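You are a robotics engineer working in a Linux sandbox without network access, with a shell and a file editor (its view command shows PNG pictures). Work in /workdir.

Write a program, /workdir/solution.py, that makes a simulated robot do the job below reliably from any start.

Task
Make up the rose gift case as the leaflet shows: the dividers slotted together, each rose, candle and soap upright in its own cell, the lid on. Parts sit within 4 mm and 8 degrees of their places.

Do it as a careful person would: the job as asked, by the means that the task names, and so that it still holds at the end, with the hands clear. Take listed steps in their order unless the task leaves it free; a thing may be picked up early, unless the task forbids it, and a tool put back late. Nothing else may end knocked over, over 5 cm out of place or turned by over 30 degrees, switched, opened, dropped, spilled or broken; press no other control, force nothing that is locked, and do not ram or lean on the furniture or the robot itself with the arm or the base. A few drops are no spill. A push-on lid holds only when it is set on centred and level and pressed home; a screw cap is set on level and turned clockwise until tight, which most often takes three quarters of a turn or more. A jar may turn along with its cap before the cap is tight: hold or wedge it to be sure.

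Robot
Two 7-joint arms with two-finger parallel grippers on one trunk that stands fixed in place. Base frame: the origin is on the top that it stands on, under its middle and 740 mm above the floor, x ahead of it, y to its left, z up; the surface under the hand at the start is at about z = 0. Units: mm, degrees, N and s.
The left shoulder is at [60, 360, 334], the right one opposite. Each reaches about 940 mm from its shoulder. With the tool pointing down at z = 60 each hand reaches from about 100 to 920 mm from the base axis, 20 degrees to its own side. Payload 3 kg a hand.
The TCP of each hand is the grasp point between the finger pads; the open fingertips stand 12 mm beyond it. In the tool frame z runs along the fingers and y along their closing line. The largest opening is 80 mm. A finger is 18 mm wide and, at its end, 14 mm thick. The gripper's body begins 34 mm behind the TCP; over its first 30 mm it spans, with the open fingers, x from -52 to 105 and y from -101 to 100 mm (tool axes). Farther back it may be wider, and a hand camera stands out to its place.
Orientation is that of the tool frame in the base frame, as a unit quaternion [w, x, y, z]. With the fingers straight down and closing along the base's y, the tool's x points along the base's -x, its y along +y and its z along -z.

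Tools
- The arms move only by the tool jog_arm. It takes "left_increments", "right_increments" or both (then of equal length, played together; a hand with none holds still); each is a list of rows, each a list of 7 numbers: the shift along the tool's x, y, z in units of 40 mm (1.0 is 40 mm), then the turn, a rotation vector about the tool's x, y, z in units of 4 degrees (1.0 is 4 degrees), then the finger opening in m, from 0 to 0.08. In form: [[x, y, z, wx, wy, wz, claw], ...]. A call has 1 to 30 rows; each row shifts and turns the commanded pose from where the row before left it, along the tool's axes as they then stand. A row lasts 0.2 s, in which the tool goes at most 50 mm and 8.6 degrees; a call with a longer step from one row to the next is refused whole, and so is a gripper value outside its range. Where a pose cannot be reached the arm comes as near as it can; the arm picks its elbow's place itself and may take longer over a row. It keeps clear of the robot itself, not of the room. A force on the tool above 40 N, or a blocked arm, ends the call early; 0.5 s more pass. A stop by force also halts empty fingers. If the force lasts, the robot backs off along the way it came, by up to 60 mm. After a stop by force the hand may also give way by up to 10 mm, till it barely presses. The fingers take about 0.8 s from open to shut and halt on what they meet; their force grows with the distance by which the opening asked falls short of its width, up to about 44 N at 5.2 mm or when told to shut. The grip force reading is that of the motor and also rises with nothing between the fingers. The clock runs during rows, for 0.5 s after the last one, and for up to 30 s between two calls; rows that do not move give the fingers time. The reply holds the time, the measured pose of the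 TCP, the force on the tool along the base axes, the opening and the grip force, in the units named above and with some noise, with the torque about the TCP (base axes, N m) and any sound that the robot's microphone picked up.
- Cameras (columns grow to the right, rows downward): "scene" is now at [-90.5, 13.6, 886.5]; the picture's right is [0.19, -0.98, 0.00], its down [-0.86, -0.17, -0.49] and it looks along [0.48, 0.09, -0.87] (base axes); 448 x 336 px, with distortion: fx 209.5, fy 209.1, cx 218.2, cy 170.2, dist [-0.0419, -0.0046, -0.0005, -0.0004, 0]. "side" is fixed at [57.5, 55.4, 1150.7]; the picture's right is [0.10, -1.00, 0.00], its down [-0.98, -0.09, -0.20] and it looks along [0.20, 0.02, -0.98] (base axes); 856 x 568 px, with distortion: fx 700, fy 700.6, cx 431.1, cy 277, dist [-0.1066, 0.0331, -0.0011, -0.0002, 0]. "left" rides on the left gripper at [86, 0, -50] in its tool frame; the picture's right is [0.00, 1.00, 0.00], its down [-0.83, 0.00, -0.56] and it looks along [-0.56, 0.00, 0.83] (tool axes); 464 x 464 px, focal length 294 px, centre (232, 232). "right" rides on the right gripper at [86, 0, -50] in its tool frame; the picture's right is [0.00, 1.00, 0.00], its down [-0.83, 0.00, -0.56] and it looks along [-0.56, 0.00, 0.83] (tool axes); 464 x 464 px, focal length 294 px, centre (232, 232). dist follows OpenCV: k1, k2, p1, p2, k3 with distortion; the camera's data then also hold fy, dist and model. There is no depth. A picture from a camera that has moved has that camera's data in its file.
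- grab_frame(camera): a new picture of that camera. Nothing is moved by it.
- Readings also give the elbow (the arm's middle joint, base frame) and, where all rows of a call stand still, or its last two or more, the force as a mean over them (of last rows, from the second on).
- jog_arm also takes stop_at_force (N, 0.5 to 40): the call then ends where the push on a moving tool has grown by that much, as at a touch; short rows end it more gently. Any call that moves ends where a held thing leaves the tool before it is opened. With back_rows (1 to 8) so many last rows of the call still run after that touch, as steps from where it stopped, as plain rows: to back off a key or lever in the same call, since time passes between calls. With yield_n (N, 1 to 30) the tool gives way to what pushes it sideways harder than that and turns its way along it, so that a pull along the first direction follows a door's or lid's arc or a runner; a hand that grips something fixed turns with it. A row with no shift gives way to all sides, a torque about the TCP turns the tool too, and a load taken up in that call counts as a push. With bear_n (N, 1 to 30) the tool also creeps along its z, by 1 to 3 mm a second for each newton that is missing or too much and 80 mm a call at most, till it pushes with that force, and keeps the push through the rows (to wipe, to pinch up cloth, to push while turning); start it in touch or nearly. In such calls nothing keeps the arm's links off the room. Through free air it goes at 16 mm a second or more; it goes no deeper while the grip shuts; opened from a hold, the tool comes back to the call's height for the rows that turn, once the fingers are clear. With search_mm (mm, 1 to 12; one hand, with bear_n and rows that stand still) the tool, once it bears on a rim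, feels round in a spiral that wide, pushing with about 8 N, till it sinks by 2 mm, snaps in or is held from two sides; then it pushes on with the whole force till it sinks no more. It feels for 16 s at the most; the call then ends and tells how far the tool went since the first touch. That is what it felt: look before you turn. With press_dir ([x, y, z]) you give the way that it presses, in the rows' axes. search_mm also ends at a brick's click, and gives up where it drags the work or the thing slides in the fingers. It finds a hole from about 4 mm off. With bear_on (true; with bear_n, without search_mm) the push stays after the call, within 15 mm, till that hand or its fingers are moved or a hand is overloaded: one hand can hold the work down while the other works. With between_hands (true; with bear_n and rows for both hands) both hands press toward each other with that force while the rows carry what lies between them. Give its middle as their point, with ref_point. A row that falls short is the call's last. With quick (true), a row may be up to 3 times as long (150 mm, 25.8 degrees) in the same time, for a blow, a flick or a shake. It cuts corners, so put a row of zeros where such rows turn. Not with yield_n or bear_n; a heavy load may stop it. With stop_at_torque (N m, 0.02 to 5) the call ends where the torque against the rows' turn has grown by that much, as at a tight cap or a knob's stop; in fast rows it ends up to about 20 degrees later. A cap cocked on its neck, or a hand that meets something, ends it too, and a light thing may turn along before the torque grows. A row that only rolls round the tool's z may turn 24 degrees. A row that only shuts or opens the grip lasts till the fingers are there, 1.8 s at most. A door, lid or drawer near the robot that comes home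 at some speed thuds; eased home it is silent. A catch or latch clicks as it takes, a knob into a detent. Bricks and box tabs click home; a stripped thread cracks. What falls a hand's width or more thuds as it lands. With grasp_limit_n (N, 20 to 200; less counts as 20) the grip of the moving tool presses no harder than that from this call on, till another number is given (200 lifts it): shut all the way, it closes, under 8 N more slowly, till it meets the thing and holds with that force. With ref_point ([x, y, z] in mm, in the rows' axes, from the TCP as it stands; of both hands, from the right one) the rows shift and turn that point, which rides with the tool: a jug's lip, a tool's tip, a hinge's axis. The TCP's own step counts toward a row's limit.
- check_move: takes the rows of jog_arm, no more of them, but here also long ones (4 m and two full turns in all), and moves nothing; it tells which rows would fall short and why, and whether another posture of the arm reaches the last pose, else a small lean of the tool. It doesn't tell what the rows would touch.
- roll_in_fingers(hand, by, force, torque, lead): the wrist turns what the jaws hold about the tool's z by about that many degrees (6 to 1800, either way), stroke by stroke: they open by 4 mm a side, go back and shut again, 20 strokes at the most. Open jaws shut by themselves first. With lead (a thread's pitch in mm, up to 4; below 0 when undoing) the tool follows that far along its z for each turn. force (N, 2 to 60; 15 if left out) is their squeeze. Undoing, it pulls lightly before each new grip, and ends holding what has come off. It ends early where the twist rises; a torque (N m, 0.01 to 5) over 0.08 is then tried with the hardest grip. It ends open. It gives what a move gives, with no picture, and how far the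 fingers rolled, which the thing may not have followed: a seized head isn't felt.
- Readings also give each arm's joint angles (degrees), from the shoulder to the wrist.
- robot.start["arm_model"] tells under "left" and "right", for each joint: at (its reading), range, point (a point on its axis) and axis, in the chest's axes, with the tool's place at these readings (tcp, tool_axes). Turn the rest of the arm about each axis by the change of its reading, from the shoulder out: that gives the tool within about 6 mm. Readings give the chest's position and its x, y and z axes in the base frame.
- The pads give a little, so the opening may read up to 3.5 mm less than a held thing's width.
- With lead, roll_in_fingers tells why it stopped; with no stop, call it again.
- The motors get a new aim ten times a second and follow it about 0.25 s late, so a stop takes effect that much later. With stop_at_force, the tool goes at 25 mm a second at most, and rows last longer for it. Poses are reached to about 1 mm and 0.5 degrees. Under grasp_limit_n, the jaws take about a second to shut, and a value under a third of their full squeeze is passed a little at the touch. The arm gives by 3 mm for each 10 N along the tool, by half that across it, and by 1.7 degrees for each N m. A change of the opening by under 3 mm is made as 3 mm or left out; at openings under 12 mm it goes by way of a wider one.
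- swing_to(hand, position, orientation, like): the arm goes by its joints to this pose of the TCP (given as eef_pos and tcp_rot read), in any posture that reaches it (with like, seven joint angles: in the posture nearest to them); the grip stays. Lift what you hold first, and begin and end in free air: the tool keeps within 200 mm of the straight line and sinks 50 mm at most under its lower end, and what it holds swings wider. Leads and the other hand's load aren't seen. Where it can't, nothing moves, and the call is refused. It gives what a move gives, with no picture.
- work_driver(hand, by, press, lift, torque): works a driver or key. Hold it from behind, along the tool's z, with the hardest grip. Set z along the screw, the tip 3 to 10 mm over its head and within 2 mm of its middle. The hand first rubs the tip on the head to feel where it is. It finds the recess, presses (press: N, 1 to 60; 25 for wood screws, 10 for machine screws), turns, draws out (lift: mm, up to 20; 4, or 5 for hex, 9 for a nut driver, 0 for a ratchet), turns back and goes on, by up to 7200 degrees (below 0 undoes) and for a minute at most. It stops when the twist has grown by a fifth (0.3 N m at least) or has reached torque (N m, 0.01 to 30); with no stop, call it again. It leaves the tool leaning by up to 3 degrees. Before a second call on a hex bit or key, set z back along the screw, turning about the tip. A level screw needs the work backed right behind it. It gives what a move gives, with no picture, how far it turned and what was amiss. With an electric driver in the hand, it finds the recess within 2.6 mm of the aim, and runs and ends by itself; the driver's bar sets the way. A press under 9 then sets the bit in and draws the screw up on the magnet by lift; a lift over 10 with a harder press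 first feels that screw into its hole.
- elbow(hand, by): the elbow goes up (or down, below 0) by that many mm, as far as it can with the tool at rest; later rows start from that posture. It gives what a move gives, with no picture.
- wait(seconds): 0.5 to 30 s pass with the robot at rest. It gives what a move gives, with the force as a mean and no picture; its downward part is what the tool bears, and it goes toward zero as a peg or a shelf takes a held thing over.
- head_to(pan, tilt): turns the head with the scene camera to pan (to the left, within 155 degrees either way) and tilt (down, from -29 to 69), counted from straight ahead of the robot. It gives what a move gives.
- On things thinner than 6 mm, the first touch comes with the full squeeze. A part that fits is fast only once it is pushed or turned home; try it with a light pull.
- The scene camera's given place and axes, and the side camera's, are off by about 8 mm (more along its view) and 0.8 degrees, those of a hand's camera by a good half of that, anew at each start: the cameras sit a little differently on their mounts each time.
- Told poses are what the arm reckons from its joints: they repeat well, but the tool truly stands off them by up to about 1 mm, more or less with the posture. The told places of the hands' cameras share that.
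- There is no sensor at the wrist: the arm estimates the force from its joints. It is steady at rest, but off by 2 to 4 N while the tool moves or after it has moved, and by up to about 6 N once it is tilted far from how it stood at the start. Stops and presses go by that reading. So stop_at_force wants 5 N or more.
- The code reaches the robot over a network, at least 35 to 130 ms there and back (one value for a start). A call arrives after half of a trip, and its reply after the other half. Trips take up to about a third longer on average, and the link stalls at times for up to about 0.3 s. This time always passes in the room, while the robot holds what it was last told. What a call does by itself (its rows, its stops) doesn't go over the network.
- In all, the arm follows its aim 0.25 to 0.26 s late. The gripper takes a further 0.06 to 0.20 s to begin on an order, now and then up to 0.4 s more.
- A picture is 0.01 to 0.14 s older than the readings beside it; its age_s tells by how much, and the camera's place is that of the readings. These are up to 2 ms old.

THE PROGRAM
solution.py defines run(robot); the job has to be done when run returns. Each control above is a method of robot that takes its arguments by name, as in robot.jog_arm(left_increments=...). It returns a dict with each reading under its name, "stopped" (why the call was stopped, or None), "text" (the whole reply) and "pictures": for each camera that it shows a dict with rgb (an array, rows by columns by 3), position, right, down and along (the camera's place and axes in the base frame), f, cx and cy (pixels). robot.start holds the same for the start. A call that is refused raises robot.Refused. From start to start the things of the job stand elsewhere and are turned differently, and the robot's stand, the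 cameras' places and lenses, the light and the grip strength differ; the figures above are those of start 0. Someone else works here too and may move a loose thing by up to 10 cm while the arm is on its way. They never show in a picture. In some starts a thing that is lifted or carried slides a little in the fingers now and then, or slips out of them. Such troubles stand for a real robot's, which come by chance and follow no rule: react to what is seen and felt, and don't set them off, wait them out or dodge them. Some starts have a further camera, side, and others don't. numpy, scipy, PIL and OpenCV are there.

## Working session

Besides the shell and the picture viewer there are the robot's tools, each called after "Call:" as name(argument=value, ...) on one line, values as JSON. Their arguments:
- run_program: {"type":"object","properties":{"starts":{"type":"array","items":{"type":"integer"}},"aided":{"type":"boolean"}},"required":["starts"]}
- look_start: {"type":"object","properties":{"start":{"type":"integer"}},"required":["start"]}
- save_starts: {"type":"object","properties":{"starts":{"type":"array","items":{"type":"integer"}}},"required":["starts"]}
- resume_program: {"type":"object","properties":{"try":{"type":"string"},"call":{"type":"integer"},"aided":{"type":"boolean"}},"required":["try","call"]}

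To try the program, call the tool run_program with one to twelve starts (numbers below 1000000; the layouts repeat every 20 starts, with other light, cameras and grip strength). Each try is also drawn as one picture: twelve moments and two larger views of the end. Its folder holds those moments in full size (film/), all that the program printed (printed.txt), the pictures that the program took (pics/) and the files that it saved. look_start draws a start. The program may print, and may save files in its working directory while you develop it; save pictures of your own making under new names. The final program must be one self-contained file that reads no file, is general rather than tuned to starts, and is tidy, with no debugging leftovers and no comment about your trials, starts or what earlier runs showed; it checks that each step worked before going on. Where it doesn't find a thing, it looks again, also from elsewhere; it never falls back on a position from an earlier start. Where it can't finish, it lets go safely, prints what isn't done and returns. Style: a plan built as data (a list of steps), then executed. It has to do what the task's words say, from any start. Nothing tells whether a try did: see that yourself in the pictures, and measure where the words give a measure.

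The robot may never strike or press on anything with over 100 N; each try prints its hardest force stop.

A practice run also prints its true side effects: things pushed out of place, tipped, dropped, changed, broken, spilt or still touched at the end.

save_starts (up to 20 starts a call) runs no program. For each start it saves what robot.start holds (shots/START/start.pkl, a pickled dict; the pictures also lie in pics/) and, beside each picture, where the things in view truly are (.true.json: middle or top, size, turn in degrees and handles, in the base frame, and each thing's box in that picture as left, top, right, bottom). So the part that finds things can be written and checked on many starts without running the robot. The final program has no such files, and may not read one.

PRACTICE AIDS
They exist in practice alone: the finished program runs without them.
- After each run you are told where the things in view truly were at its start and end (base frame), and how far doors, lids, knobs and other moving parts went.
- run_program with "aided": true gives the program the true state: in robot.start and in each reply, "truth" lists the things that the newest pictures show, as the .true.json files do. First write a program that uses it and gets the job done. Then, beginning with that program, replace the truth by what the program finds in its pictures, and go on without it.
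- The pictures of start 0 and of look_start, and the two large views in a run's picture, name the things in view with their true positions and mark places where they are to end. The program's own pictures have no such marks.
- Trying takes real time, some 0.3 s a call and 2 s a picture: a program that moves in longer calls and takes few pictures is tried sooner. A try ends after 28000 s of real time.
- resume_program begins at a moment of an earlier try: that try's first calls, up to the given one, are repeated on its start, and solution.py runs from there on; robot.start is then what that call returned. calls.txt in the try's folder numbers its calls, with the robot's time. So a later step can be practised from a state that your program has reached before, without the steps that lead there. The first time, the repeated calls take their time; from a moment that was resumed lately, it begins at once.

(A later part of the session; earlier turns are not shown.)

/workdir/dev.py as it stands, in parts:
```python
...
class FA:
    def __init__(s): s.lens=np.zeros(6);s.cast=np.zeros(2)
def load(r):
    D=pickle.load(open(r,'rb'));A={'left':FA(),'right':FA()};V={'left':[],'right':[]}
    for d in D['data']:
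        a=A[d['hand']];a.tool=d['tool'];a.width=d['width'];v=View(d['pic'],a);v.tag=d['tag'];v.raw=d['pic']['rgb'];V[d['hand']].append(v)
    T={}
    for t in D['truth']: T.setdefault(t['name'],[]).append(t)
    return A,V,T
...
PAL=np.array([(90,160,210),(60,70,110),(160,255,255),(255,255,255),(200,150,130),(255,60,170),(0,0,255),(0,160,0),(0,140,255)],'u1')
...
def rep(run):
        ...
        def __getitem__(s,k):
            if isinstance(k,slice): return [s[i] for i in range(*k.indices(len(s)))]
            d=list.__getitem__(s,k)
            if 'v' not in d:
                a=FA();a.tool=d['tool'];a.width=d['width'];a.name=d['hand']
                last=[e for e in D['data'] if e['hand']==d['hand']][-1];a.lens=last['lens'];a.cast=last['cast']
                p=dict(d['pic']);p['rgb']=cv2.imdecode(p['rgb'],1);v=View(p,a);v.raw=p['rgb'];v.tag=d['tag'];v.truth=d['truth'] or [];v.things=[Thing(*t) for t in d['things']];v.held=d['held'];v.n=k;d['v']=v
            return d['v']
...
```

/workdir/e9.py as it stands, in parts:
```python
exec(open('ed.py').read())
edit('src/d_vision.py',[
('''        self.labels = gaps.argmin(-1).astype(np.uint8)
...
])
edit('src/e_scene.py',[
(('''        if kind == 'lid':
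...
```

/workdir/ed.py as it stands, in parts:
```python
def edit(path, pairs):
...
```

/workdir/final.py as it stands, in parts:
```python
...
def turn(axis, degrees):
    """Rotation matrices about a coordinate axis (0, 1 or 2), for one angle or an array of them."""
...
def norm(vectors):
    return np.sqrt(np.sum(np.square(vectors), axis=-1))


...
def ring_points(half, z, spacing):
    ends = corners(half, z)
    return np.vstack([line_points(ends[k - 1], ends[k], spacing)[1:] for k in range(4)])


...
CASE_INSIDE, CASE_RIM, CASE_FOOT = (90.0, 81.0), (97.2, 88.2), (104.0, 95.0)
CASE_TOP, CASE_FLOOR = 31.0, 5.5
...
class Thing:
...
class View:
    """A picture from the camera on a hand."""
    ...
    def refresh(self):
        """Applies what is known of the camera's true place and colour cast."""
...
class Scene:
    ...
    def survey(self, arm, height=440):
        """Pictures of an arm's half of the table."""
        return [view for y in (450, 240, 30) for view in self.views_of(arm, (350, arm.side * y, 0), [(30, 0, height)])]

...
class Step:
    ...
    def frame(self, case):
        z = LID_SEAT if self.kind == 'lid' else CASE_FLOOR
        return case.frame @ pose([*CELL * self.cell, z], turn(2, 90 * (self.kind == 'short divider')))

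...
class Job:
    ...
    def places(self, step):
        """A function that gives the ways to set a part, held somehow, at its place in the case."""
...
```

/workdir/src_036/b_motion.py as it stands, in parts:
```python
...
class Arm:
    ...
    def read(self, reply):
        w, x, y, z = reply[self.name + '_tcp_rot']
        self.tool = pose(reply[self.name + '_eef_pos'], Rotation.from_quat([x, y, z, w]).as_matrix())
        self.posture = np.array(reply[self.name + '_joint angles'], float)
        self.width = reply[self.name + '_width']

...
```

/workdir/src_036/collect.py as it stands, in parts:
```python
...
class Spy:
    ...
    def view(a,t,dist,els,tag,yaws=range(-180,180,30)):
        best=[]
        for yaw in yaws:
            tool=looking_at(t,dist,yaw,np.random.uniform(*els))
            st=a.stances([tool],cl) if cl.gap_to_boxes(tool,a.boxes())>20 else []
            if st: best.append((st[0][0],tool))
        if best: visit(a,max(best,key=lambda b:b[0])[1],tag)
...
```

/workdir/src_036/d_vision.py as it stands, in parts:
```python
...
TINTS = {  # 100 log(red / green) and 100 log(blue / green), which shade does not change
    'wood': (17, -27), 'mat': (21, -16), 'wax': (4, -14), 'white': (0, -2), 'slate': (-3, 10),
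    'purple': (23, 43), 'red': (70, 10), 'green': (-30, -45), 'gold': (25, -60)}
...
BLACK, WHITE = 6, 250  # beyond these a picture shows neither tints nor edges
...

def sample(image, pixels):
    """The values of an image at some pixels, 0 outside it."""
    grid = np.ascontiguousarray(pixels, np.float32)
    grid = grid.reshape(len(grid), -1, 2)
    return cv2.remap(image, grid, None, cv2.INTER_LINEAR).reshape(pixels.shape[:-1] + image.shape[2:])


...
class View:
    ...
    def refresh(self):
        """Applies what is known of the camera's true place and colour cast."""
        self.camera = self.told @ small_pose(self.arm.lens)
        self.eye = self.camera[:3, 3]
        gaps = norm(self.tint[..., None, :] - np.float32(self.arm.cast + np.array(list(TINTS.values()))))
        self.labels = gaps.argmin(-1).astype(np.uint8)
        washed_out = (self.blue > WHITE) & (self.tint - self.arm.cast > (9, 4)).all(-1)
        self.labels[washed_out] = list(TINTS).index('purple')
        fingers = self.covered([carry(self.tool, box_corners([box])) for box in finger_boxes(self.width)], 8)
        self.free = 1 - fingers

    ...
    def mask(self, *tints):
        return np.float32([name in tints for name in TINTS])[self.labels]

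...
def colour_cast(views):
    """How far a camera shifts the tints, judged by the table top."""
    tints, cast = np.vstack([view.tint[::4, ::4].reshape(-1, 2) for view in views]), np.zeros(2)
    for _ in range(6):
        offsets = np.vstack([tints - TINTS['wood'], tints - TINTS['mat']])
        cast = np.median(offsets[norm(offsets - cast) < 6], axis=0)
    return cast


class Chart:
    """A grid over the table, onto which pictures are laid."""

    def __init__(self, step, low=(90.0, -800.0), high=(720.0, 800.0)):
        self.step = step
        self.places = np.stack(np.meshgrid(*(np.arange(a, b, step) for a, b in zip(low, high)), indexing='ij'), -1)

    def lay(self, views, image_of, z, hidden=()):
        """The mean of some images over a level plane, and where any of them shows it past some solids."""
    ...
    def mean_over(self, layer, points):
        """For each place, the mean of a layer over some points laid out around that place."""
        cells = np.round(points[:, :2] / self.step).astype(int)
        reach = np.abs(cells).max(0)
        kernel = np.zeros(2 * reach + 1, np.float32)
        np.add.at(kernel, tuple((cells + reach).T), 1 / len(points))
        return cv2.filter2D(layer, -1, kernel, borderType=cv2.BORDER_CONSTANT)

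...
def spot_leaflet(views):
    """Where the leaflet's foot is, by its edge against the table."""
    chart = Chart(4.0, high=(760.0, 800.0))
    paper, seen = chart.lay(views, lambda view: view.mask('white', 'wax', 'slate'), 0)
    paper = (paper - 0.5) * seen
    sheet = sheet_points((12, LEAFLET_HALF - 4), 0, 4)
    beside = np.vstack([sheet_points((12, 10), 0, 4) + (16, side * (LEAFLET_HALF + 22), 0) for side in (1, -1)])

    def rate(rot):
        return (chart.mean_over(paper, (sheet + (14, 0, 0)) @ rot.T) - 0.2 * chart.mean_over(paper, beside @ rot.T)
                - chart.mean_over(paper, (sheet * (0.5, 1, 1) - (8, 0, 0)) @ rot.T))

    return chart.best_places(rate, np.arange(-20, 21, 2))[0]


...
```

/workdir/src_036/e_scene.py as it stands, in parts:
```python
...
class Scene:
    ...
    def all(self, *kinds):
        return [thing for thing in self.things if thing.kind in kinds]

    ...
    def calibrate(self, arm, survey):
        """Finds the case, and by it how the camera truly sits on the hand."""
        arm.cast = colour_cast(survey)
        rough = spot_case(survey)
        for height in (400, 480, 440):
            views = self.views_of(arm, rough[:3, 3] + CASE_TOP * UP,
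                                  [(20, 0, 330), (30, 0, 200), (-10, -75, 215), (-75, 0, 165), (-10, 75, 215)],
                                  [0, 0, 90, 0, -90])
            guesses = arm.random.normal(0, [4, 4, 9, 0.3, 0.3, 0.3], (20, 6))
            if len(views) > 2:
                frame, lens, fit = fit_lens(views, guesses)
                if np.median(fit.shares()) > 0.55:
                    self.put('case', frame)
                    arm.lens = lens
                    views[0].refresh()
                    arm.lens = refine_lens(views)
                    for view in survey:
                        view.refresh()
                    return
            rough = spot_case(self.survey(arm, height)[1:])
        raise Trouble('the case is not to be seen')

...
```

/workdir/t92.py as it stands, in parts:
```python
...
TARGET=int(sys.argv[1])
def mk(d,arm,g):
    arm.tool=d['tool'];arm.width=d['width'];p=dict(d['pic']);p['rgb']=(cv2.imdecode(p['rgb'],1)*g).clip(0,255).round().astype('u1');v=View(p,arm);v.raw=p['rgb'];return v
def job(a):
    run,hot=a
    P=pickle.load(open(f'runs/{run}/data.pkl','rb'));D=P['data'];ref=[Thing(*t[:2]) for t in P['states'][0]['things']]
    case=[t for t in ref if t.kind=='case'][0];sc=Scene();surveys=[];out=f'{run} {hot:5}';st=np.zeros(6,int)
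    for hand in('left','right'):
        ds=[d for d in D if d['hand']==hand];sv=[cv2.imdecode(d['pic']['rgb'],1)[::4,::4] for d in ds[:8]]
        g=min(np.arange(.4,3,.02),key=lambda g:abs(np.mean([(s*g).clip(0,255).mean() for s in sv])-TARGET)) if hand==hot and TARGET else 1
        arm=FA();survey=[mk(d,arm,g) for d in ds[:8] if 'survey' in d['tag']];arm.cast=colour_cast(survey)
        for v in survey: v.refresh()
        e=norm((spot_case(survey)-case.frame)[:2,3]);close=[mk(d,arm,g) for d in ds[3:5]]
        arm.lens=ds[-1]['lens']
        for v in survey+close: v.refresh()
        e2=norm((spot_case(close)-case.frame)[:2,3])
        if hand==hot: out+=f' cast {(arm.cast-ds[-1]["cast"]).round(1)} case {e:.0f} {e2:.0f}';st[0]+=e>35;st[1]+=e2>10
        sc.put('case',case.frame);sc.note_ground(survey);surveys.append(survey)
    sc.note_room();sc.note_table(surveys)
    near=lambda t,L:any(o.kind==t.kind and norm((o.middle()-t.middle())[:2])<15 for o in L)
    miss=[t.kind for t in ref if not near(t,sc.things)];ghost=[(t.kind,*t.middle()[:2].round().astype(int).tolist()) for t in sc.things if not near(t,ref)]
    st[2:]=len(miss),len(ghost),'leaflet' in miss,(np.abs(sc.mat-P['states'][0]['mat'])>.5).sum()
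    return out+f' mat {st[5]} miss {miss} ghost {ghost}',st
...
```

View /workdir/v/a93.png

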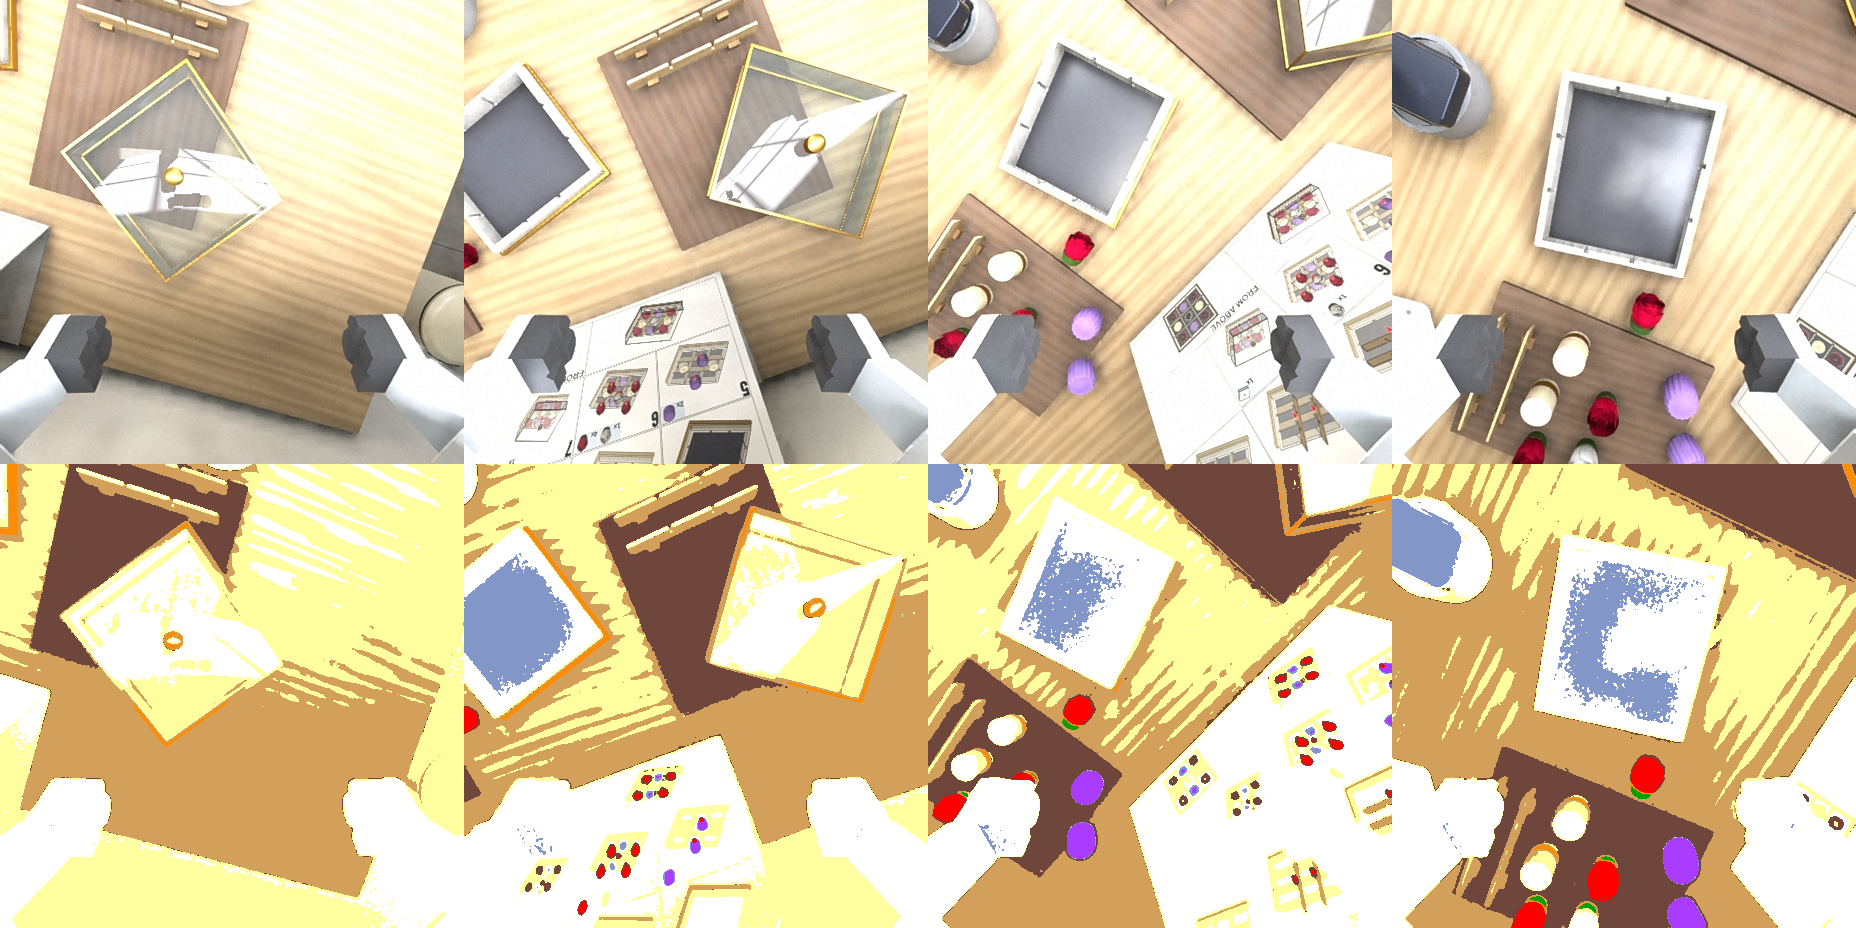

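View /workdir/v/a.png

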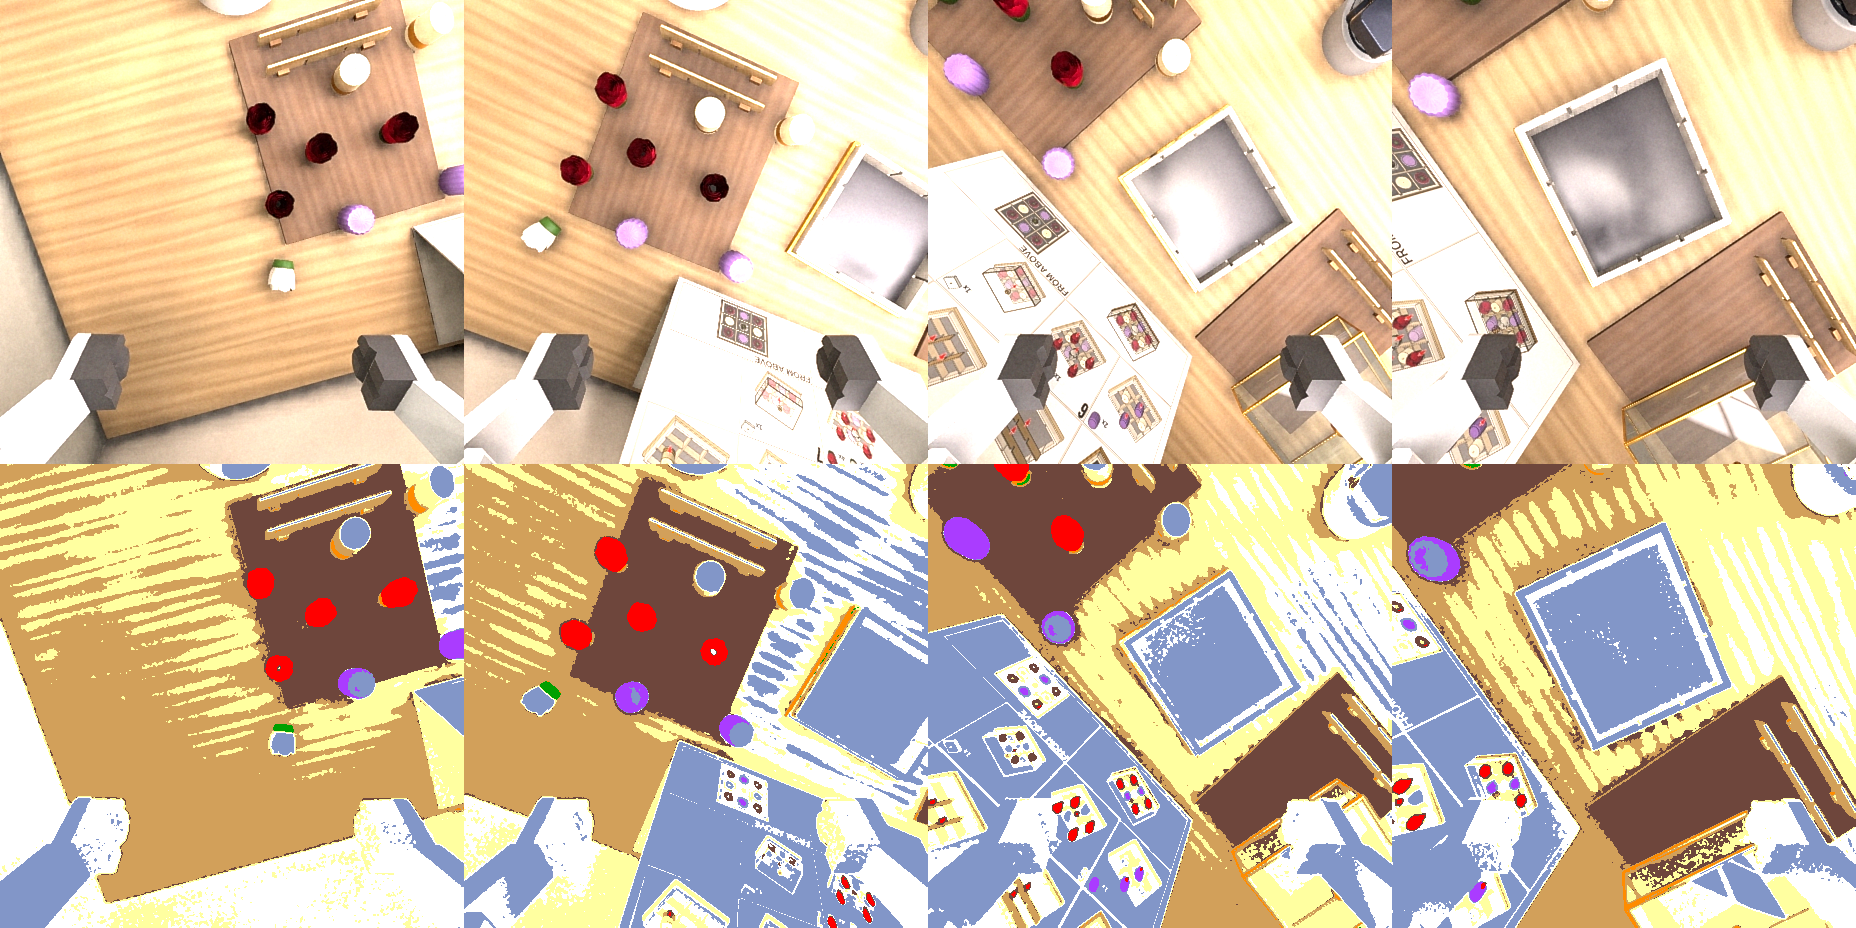

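```bash
cd /workdir && grep -n "cast" src/*.py | grep -v z_dev && cat > e.py <<'E'
exec(open('ed.py').read())
edit('src/d_vision.py',[
("""        gaps = norm(self.tint[..., None, :] - np.float32(self.arm.cast + np.array(list(TINTS.values()))))
        self.labels = gaps.argmin(-1).astype(np.uint8)
        washed_out = (self.blue > WHITE) & (self.tint - self.arm.cast > (9, 4)).all(-1)
        self.labels[washed_out] = list(TINTS).index('purple')
""","""        self.labels = label_tints(self.tint - np.float32(self.arm.cast), self.rgb > WHITE, self.arm.glares)
"""),
("""def sample(image, pixels):""","""def label_tints(tint, washed_out, glares):
    \"\"\"The index of each pixel's tint. Too much light washes out a warm tint's red first, then green, then blue.\"\"\"
    labels = norm(tint[..., None, :] - np.float32(list(TINTS.values()))).argmin(-1).astype(np.uint8)
    (red, green, blue), warmth = np.moveaxis(washed_out, -1, 0), -tint[..., 1]
    for name, where in (('wood', red & (warmth > np.where(green & glares, 3, 20)) & (warmth < 45)),
                        ('white', green & blue), ('purple', blue & (tint > (9, 4)).all(-1))):
        labels[where] = list(TINTS).index(name)
    return labels


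def sample(image, pixels):"""),
("""    tints, cast = np.vstack([view.tint[::4, ::4].reshape(-1, 2) for view in views]), np.zeros(2)
""","""    tints, cast = np.vstack([view.tint[view.rgb.max(-1) < WHITE][::16] for view in views]), np.zeros(2)
"""),
("""class Chart:""","""def glares(views):
    \"\"\"Whether a camera lets in so much light that the table top is washed out in places.\"\"\"
    return np.mean([(view.rgb[..., 1] > WHITE) & (view.tint[..., 1] < view.arm.cast[1] - 8) for view in views]) > 0.02


class Chart:"""),
("""    chart = Chart(4.0, high=(760.0, 800.0))""","""    chart = Chart(4.0, high=(660.0, 800.0))"""),
])
edit('src/e_scene.py',[("""        arm.cast = colour_cast(survey)
""","""        arm.cast = colour_cast(survey)
        arm.glares = glares(survey)
""")])
E
python3 e.py; grep -n "self.cast" -B3 -A3 src/b_motion.py; grep -n "cast" src/z_dev.py
```

```text
src/a_geom.py:40:    result = np.tile(np.eye(4), np.broadcast_shapes(np.shape(position)[:-1], np.shape(rot)[:-2]) + (1, 1))
src/a_geom.py:141:    return np.c_[points, np.broadcast_to(radius, len(points))]
src/b_motion.py:79:        self.lens, self.cast = np.zeros(6), np.zeros(2)
src/d_vision.py:52:        """Applies what is known of the camera's true place and colour cast."""
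src/d_vision.py:55:        gaps = norm(self.tint[..., None, :] - np.float32(self.arm.cast + np.array(list(TINTS.values()))))
src/d_vision.py:57:        washed_out = (self.blue > WHITE) & (self.tint - self.arm.cast > (9, 4)).all(-1)
src/d_vision.py:100:def colour_cast(views):
src/d_vision.py:102:    tints, cast = np.vstack([view.tint[::4, ::4].reshape(-1, 2) for view in views]), np.zeros(2)
src/d_vision.py:105:        cast = np.median(offsets[norm(offsets - cast) < 6], axis=0)
src/d_vision.py:106:    return cast
src/e_scene.py:129:        arm.cast = colour_cast(survey)
76-        self.side = np.sign(self.chain.shoulder[1])
77-        self.neighbour = NO_BALLS  # the other arm, where it rests
78-        self.load = NO_BOXES
79:        self.lens, self.cast = np.zeros(6), np.zeros(2)
80-        self.random = np.random.default_rng(0)
81-        self.read(robot.start)
82-        self.aim, self.opening = self.tool, min(self.width, 80.0)
32:    _DATA.append(dict(tag=tag, hand=self.name, pic=v.picture, tool=v.tool, width=v.width, lens=self.lens.copy(), cast=self.cast.copy(), truth=_STATE['truth'],
40:_ARM = ('neighbour', 'load', 'lens', 'cast', 'aim', 'opening', 'tool', 'posture', 'width')
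```

```bash
cd /workdir && sed -i 's/self.lens, self.cast = np.zeros(6), np.zeros(2)/self.lens, self.cast, self.glares = np.zeros(6), np.zeros(2), False  # of its camera/' src/b_motion.py && sed -i "s/_ARM = ('neighbour', 'load', 'lens', 'cast',/_ARM = ('neighbour', 'load', 'lens', 'cast', 'glares',/; s/cast=self.cast.copy(),/cast=self.cast.copy(), glares=self.glares,/" src/z_dev.py && sed -i 's/s.cast=np.zeros(2)$/s.cast=np.zeros(2);s.glares=False/; s/a.cast=last\[.cast.\]$/a.cast=last["cast"];a.glares=last.get("glares",False)/' dev.py && sed -i 's/arm.cast=colour_cast(survey)$/arm.cast=colour_cast(survey);arm.glares=glares(survey)/' t92.py && grep -n "glares" dev.py t92.py src/*.py | cut -c1-170
cat > t93.py <<'E'
exec(open('dev.py').read())
R=rep(sys.argv[1]);hand=sys.argv[2]
vs=[R[k] for k in range(len(R)) if list.__getitem__(R,k)['hand']==hand][:8]
c=colour_cast(vs[:3]);print(vs[0].arm.cast,c,[round(v.raw.mean()) for v in vs])
for v in vs: v.arm.cast=c
g=glares(vs[:3]);print(g)
ims=[]
for v in vs[:4]:
    v.arm.glares=g;v.refresh()
    ims.append(PAL[v.labels])
cv2.imwrite(sys.argv[3],np.hstack(ims))
E
python3 t93.py 036_start93 left v/a1.png; python3 t93.py 036_start89 right v/a2.png; python3 -c "
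import cv2,numpy as np
cv2.imwrite('v/a.png',np.vstack([cv2.imread('v/a1.png'),cv2.imread('v/a2.png')]))"
cat > t94.py <<'E'
exec(open('dev.py').read())
for r in sorted(glob.glob('runs/03[036]_*/data.pkl')+glob.glob('runs/028_*/data.pkl')):
    D=pickle.load(open(r,'rb'))['data'];o=[]
    for hand in('left','right'):
        ds=[d for d in D if d['hand']==hand];arm=FA();vs=[]
        for d in ds[:3]:
            arm.tool=d['tool'];arm.width=d['width'];p=dict(d['pic']);p['rgb']=cv2.imdecode(p['rgb'],1);vs.append(View(p,arm))
        arm.cast=colour_cast(vs)
        o+=[round(np.mean([v.rgb.mean() for v in vs])),(arm.cast-ds[-1]['cast']).round(1),round(np.mean([(view.rgb[..., 1] > WHITE) & (view.tint[..., 1] < view.arm.cast[1] - 8) for view in vs]),3)]
    print(r[5:17],*o)
E
python3 t94.py
```

```text
dev.py:7:    def __init__(s): s.lens=np.zeros(6);s.cast=np.zeros(2);s.glares=False
dev.py:44:                last=[e for e in D['data'] if e['hand']==d['hand']][-1];a.lens=last['lens'];a.cast=last["cast"];a.glares=last.get("glares",False)
t92.py:15:        arm=FA();survey=[mk(d,arm,g) for d in ds[:8] if 'survey' in d['tag']];arm.cast=colour_cast(survey);arm.glares=glares(survey)
src/b_motion.py:79:        self.lens, self.cast, self.glares = np.zeros(6), np.zeros(2), False  # of its camera
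src/d_vision.py:24:def label_tints(tint, washed_out, glares):
src/d_vision.py:28:    for name, where in (('wood', red & (warmth > np.where(green & glares, 3, 20)) & (warmth < 45)),
src/d_vision.py:65:        self.labels = label_tints(self.tint - np.float32(self.arm.cast), self.rgb > WHITE, self.arm.glares)
src/d_vision.py:116:def glares(views):
src/e_scene.py:130:        arm.glares = glares(survey)
src/z_dev.py:32:    _DATA.append(dict(tag=tag, hand=self.name, pic=v.picture, tool=v.tool, width=v.width, lens=self.lens.copy(), cast=self.cast.copy(), glares=self.glares
src/z_dev.py:40:_ARM = ('neighbour', 'load', 'lens', 'cast', 'glares', 'aim', 'opening', 'tool', 'posture', 'width')
[-2.5   1.75] [-2.26  1.42] [189, 192, 204, 187, 192, 205, 195, 209]
True
[ 7.04 -6.82] [ 7.39 -6.76] [189, 205, 201, 194, 175, 218, 181, 190]
True
028_start40/ 149 [ 0.1 -0.1] 0.002 117 [ 0.  -0.1] 0.0
028_start41/ 124 [-0.  -0.1] 0.0 119 [ 0.  -0.1] 0.0
028_start42/ 128 [-0. -0.] 0.001 141 [-0. -0.] 0.002
028_start43/ 128 [ 0.  -0.1] 0.0 116 [ 0.1 -0.1] 0.0
028_start44/ 126 [ 0. -0.] 0.0 124 [ 0.  -0.1] 0.001
028_start45/ 123 [0. 0.] 0.0 129 [0. 0.] 0.0
028_start46/ 121 [-0. -0.] 0.0 117 [ 0. -0.] 0.0
028_start47/ 122 [ 0.  -0.1] 0.0 128 [-0. -0.] 0.001
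028_start48/ 128 [ 0.  -0.1] 0.0 120 [ 0. -0.] 0.0
028_start49/ 135 [ 0. -0.] 0.001 128 [-0. -0.] 0.001
028_start50/ 127 [0. 0.] 0.0 124 [-0.  0.] 0.0
028_start51/ 133 [ 0. -0.] 0.0 122 [ 0.  -0.1] 0.0
030_start52/ 132 [-0. -0.] 0.0 128 [-0.  0.] 0.001
030_start53/ 141 [ 0.1 -0.1] 0.001 117 [ 0. -0.] 0.001
030_start54/ 142 [0. 0.] 0.001 122 [0. 0.] 0.001
030_start55/ 127 [ 0.  -0.1] 0.0 114 [ 0.1 -0.1] 0.001
030_start56/ 135 [ 0. -0.] 0.001 128 [0. 0.] 0.001
030_start57/ 137 [-0.  0.] 0.001 117 [ 0.  -0.1] 0.0
030_start58/ 118 [ 0.  -0.1] 0.0 114 [-0.  -0.1] 0.0
030_start59/ 129 [ 0. -0.] 0.0 124 [ 0. -0.] 0.001
030_start61/ 141 [ 0. -0.] 0.0 119 [ 0.1 -0. ] 0.0
030_start64/ 131 [ 0. -0.] 0.0 133 [ 0. -0.] 0.001
030_start69/ 119 [ 0.  -0.1] 0.0 115 [ 0. -0.] 0.001
030_start70/ 129 [ 0. -0.] 0.0 117 [ 0. -0.] 0.0
033_start60/ 119 [-0.  -0.1] 0.0 114 [ 0.  -0.1] 0.0
033_start62/ 133 [-0. -0.] 0.001 123 [ 0.1 -0.2] 0.0
033_start63/ 120 [ 0.  -0.1] 0.0 99 [ 0.1 -0.2] 0.0
033_start65/ 130 [ 0. -0.] 0.0 122 [ 0.1 -0.1] 0.0
033_start66/ 165 [ 0.3 -0.9] 0.002 136 [ 0.  -0.1] 0.001
033_start67/ 123 [ 0. -0.] 0.0 106 [ 0. -0.] 0.0
033_start68/ 128 [ 0.  -0.1] 0.0 127 [ 0.  -0.1] 0.001
033_start71/ 126 [ 0.  -0.1] 0.0 128 [ 0. -0.] 0.001
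033_start72/ 128 [ 0.  -0.1] 0.0 118 [ 0.1 -0.1] 0.0
033_start73/ 136 [ 0.  -0.1] 0.0 112 [ 0. -0.] 0.0
033_start78/ 104 [ 0.  -0.1] 0.0 138 [-0. -0.] 0.001
033_start79/ 122 [ 0.  -0.1] 0.0 123 [ 0. -0.] 0.001
036_start66/ 165 [ 0.3 -0.6] 0.002 197 [ 0.4 -0.3] 0.087
036_start72/ 128 [ 0.  -0.1] 0.0 202 [-0.1  0.1] 0.084
036_start77/ 133 [ 0. -0.] 0.001 111 [ 0. -0.] 0.0
036_start81/ 134 [ 0. -0.] 0.001 200 [ 0.3 -0.3] 0.065
036_start89/ 120 [ 0.  -0.1] 0.0 198 [0.3 0.1] 0.058
036_start90/ 131 [ 0.  -0.1] 0.0 192 [ 0.1 -0.2] 0.058
036_start93/ 195 [ 0.2 -0.3] 0.155 120 [ 0. -0.] 0.0
036_start94/ 125 [ 0. -0.] 0.0 96 [ 0. -0.] 0.0
```

View /workdir/v/a.png

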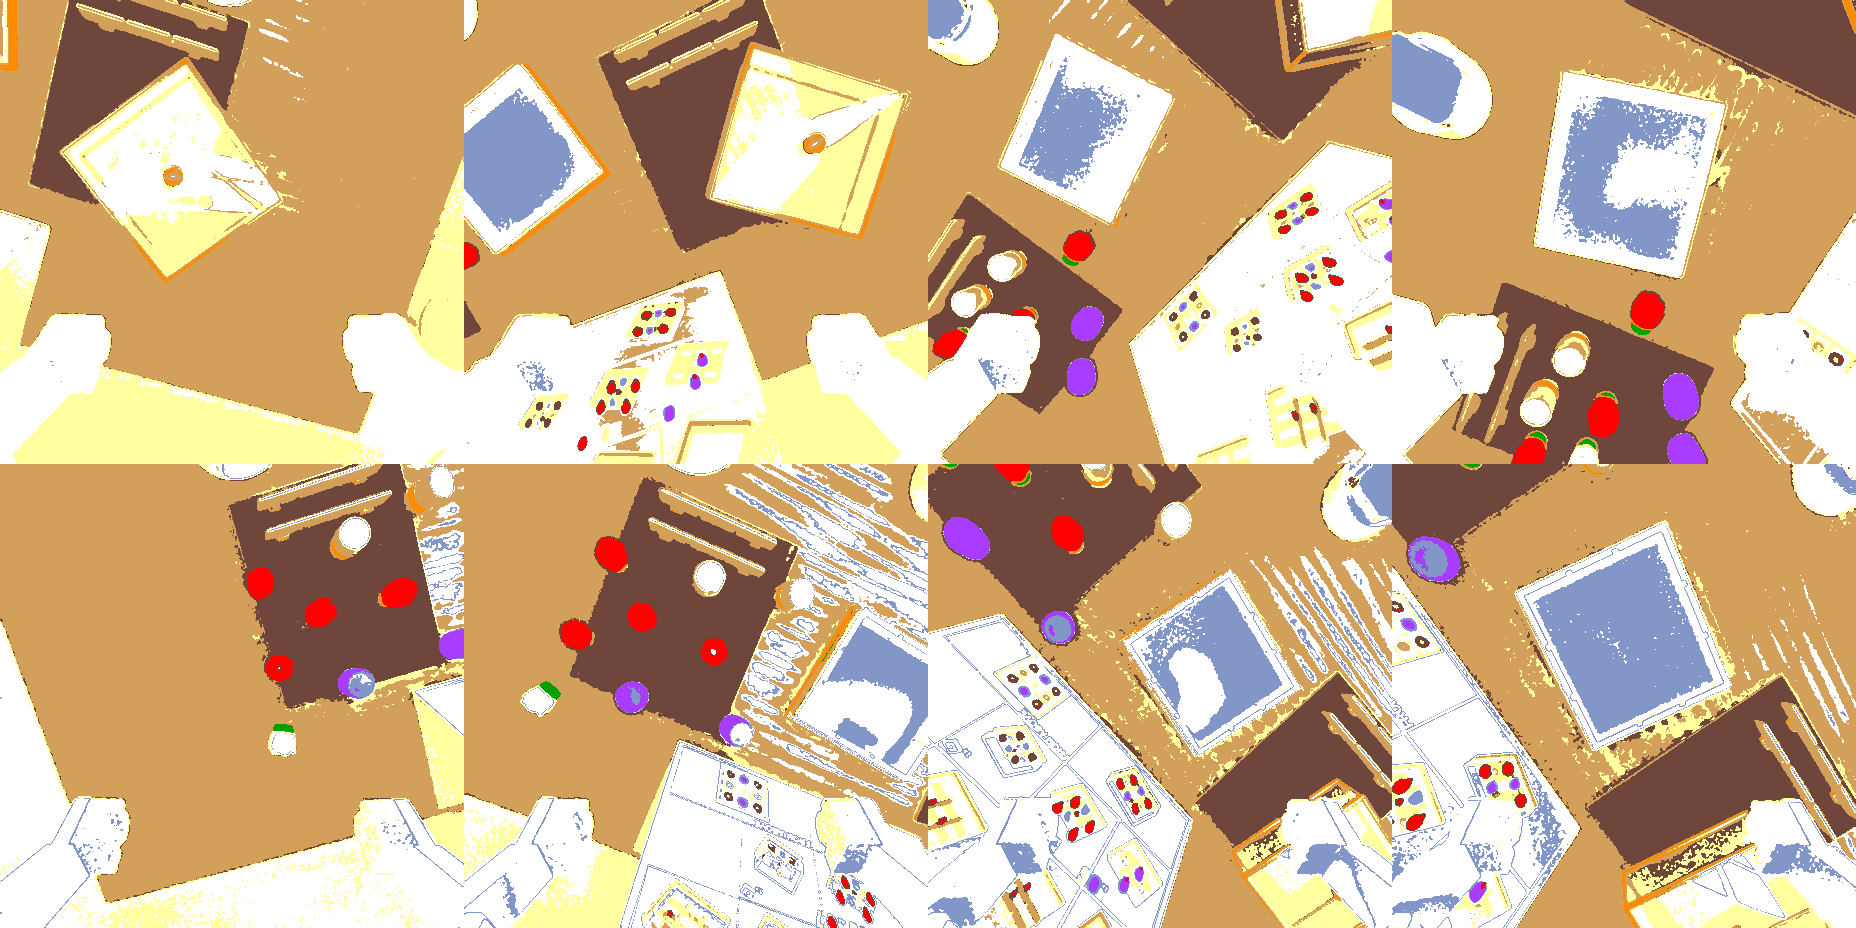

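```bash
cd /workdir && sed -i 's/np.where(green \& glares, 3, 20)/np.where(green \& glares, 4, 20)/' src/d_vision.py && time OMP_NUM_THREADS=1 python3 t92.py 197 12 v; time OMP_NUM_THREADS=1 python3 t92.py 0 24
```

```text
033_start60 left  cast [ 2.5 -4.9] case 9 1 mat 75 miss [] ghost []
033_start60 right cast [ 1.2 -1.7] case 3 1 mat 1025 miss [] ghost [('candle', 372, 239)]
033_start62 left  cast [ 2.3 -4.3] case 2 2 mat 20 miss [] ghost [('candle', 373, 463)]
033_start62 right cast [ 1.5 -2.3] case 2 2 mat 431 miss [] ghost []
033_start63 left  cast [ 2.1 -4. ] case 5 2 mat 4 miss [] ghost [('candle', 299, 399), ('candle', 356, 408)]
033_start63 right cast [ 1.8 -2.9] case 5 2 mat 147 miss [] ghost []
033_start65 left  cast [ 3.1 -4.8] case 4 1 mat 9 miss [] ghost [('candle', 377, 385), ('candle', 171, 285)]
033_start65 right cast [ 1.8 -3.5] case 276 1 mat 296 miss [] ghost []
033_start66 left  cast [ 1.4 -3.3] case 2 3 mat 28 miss ['lid'] ghost []
033_start66 right cast [ 1.  -1.4] case 338 2 mat 1055 miss [] ghost [('candle', 284, 171)]
033_start67 left  cast [7.6 5.4] case 6 3 mat 7520 miss [] ghost [('candle', 286, 503)]
033_start67 right cast [ 1.4 -2.2] case 6 3 mat 434 miss [] ghost []
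033_start68 left  cast [ 2.1 -4.5] case 12 3 mat 113 miss [] ghost []
033_start68 right cast [ 1.2 -1.9] case 273 1 mat 614 miss [] ghost []
033_start71 left  cast [ 2.  -3.6] case 3 2 mat 8 miss [] ghost []
033_start71 right cast [ 1.2 -1.7] case 7 2 mat 470 miss [] ghost []
033_start72 left  cast [ 2.3 -4.3] case 9 2 mat 57 miss [] ghost []
033_start72 right cast [ 1.6 -2.2] case 7 2 mat 487 miss [] ghost []
033_start73 left  cast [ 2.1 -3.7] case 3 0 mat 45 miss [] ghost []
033_start73 right cast [ 0.9 -1.1] case 4 0 mat 516 miss [] ghost []
033_start78 left  cast [ 3.5 -5.7] case 2 1 mat 74 miss [] ghost []
033_start78 right cast [ 0.9 -1.4] case 7 1 mat 425 miss [] ghost [('candle', 432, 213)]
033_start79 left  cast [ 2.4 -4.1] case 3 2 mat 56 miss [] ghost []
033_start79 right cast [ 1.3 -2. ] case 5 3 mat 175 miss ['white rose'] ghost [('candle', 551, -337), ('candle', 253, 255), ('candle', 339, 234)]
case rough bad, case close bad, missed, ghosts, leaflet missed, mat cells [    3     0     2    12     0 14084]
case rough bad, case close bad, missed, ghosts, leaflet missed, mat cells [  0   0   0   0   0 380]
real	2m17.949s
user	4m28.632s
sys	0m1.895s

real	2m22.725s
user	4m38.024s
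sys	0m2.013s
```

```bash
cd /workdir && cat > e.py <<'E'
exec(open('ed.py').read())
edit('src/d_vision.py',[
(("def colour_cast(views):","def glares(views):"),'''def colour_cast(views):
    """How far a camera shifts the tints, judged by the table top and the mats."""
    tints = np.vstack([view.tint[view.rgb.max(-1) < WHITE][::16] for view in views])
    offsets = np.array([tints - TINTS[name] for name in ('wood', 'mat')])
    cast = max(product(range(-12, 13, 2), repeat=2), key=lambda guess: (norm(offsets - guess) < 4).mean(1).prod())
    for _ in range(4):
        cast = np.median(offsets[norm(offsets - cast) < 6], axis=0)
    return cast


'''),
])
E
python3 e.py; sed -n 103,125p src/d_vision.py
cat > t95.py <<'E'
# margin of spot_case with a grey cue
exec(open('t92.py').read().split('def job')[0])
def margins(views,case):
    chart = Chart(3.0)
    blue, _ = chart.lay(views, lambda view: view.blue / (cv2.blur(view.blue, (41, 41)) + 10), CASE_TOP)
    grey, _ = chart.lay(views, lambda view: view.mask('white','slate'), CASE_TOP)
    inside, rim, outside = (ring_points(np.add(CASE_INSIDE, grown), 0, 2) for grown in (-9, 3.5, 13))
    A=[];B=[]
    for yaw in np.arange(0,180,3):
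        rot=turn(2,yaw)
        A.append(3 * chart.mean_over(blue, rim @ rot.T) - chart.mean_over(blue, np.vstack([inside, outside, outside])@ rot.T) * 3)
        B.append(chart.mean_over(grey, np.vstack([inside,rim]) @ rot.T) - chart.mean_over(grey, outside @ rot.T))
    A,B=np.array(A),np.array(B);d=norm(chart.places-case.frame[:2,3]);o=[]
    for w in (0,.5,1,2):
        r=(A+w*B).max(0);o.append(r[d<25].max()/r[d>50].max())
    return o
def job(a):
    run,hot=a
    P=pickle.load(open(f'runs/{run}/data.pkl','rb'));D=P['data'];ref=[Thing(*t[:2]) for t in P['states'][0]['things']]
    case=[t for t in ref if t.kind=='case'][0];hand=hot
    ds=[d for d in D if d['hand']==hand];sv=[cv2.imdecode(d['pic']['rgb'],1)[::4,::4] for d in ds[:8]]
    g=min(np.arange(.4,3,.02),key=lambda g:abs(np.mean([(s*g).clip(0,255).mean() for s in sv])-TARGET)) if TARGET else 1
    arm=FA();survey=[mk(d,arm,g) for d in ds[:8] if 'survey' in d['tag']];arm.cast=colour_cast(survey);arm.glares=glares(survey)
    for v in survey: v.refresh()
    return run,hot,(arm.cast-ds[-1]['cast']).round(1),np.array(margins(survey,case))
runs=[r[5:] for r in sorted(glob.glob('runs/033_*'))+sorted(glob.glob('runs/030_*'))][:int(sys.argv[2])]
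with Pool(2) as p:
    R=p.map(job,[(r,h) for r in runs for h in('left','right')])
M=np.array([r[3] for r in R]);C=np.array([r[2] for r in R])
print('cast diff',C.min(0),C.max(0));print(np.sort(M,0)[:6]);print('median',np.median(M,0))
E
OMP_NUM_THREADS=1 python3 t95.py 197 24; OMP_NUM_THREADS=1 python3 t95.py 0 24
```

```text
        sights = self.eye - points
        return norm(sights[..., :2]) < np.maximum(1.15 * sights[..., 2], 250)


def colour_cast(views):
    """How far a camera shifts the tints, judged by the table top and the mats."""
    tints = np.vstack([view.tint[view.rgb.max(-1) < WHITE][::16] for view in views])
    offsets = np.array([tints - TINTS[name] for name in ('wood', 'mat')])
    cast = max(product(range(-12, 13, 2), repeat=2), key=lambda guess: (norm(offsets - guess) < 4).mean(1).prod())
    for _ in range(4):
        cast = np.median(offsets[norm(offsets - cast) < 6], axis=0)
    return cast


def glares(views):
    """Whether a camera lets in so much light that the table top is washed out in places."""
    return np.mean([(view.rgb[..., 1] > WHITE) & (view.tint[..., 1] < view.arm.cast[1] - 8) for view in views]) > 0.02


class Chart:
    """A grid over the table, onto which pictures are laid."""

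    def __init__(self, step, low=(90.0, -800.0), high=(720.0, 800.0)):
cast diff [ 0.9 -5.8] [7.6 5.3]
[[0.48 0.69 0.82 0.96]
 [0.67 0.79 0.87 0.98]
 [0.7  0.84 0.93 1.03]
 [0.73 0.85 0.93 1.04]
 [0.78 0.91 1.   1.11]
 [0.85 1.04 1.09 1.11]]
median [1.18 1.33 1.38 1.47]
cast diff [-0.1 -0.9] [ 4.1 10.6]
[[1.47 1.52 1.54 1.57]
 [1.6  1.61 1.6  1.58]
 [1.64 1.65 1.65 1.65]
 [1.65 1.75 1.71 1.67]
 [1.69 1.75 1.72 1.68]
 [1.7  1.86 1.92 1.82]]
median [2.28 2.32 2.33 2.32]
```

```bash
cd /workdir && cat > t96.py <<'E'
exec(open('t92.py').read().split('def job')[0])
import matplotlib
ims=[]
for run in [r[5:] for r in sorted(glob.glob('runs/033_*'))+sorted(glob.glob('runs/030_*'))]:
    D=pickle.load(open(f'runs/{run}/data.pkl','rb'))['data']
    for hand in('left','right'):
        ds=[d for d in D if d['hand']==hand];sv=[cv2.imdecode(d['pic']['rgb'],1)[::4,::4] for d in ds[:8]]
        g=min(np.arange(.4,3,.02),key=lambda g:abs(np.mean([(s*g).clip(0,255).mean() for s in sv])-TARGET)) if TARGET else 1
        arm=FA();survey=[mk(d,arm,g) for d in ds[:8] if 'survey' in d['tag']];c=colour_cast(survey)
        if norm(c-ds[-1]['cast'])>7:
            print(run,hand,c,ds[-1]['cast'])
            t=np.vstack([v.tint[v.rgb.max(-1)<WHITE] for v in survey]);H=np.histogram2d(t[:,1],t[:,0],bins=(116,116),range=((-50,8),(-10,48)))[0]
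            H=cv2.resize((np.sqrt(H/H.max())*255).astype('u1'),None,fx=4,fy=4,interpolation=0);ims.append(np.hstack([np.dstack([H]*3)]+[v.raw[...,::-1] for v in survey[:3]]))
cv2.imwrite('v/a.png',np.vstack(ims[:3]))
E
sed -i '/import matplotlib/d' t96.py; python3 t96.py 0
```

```text
033_start67 left [3.66 4.77] [-0.43 -5.86]
```

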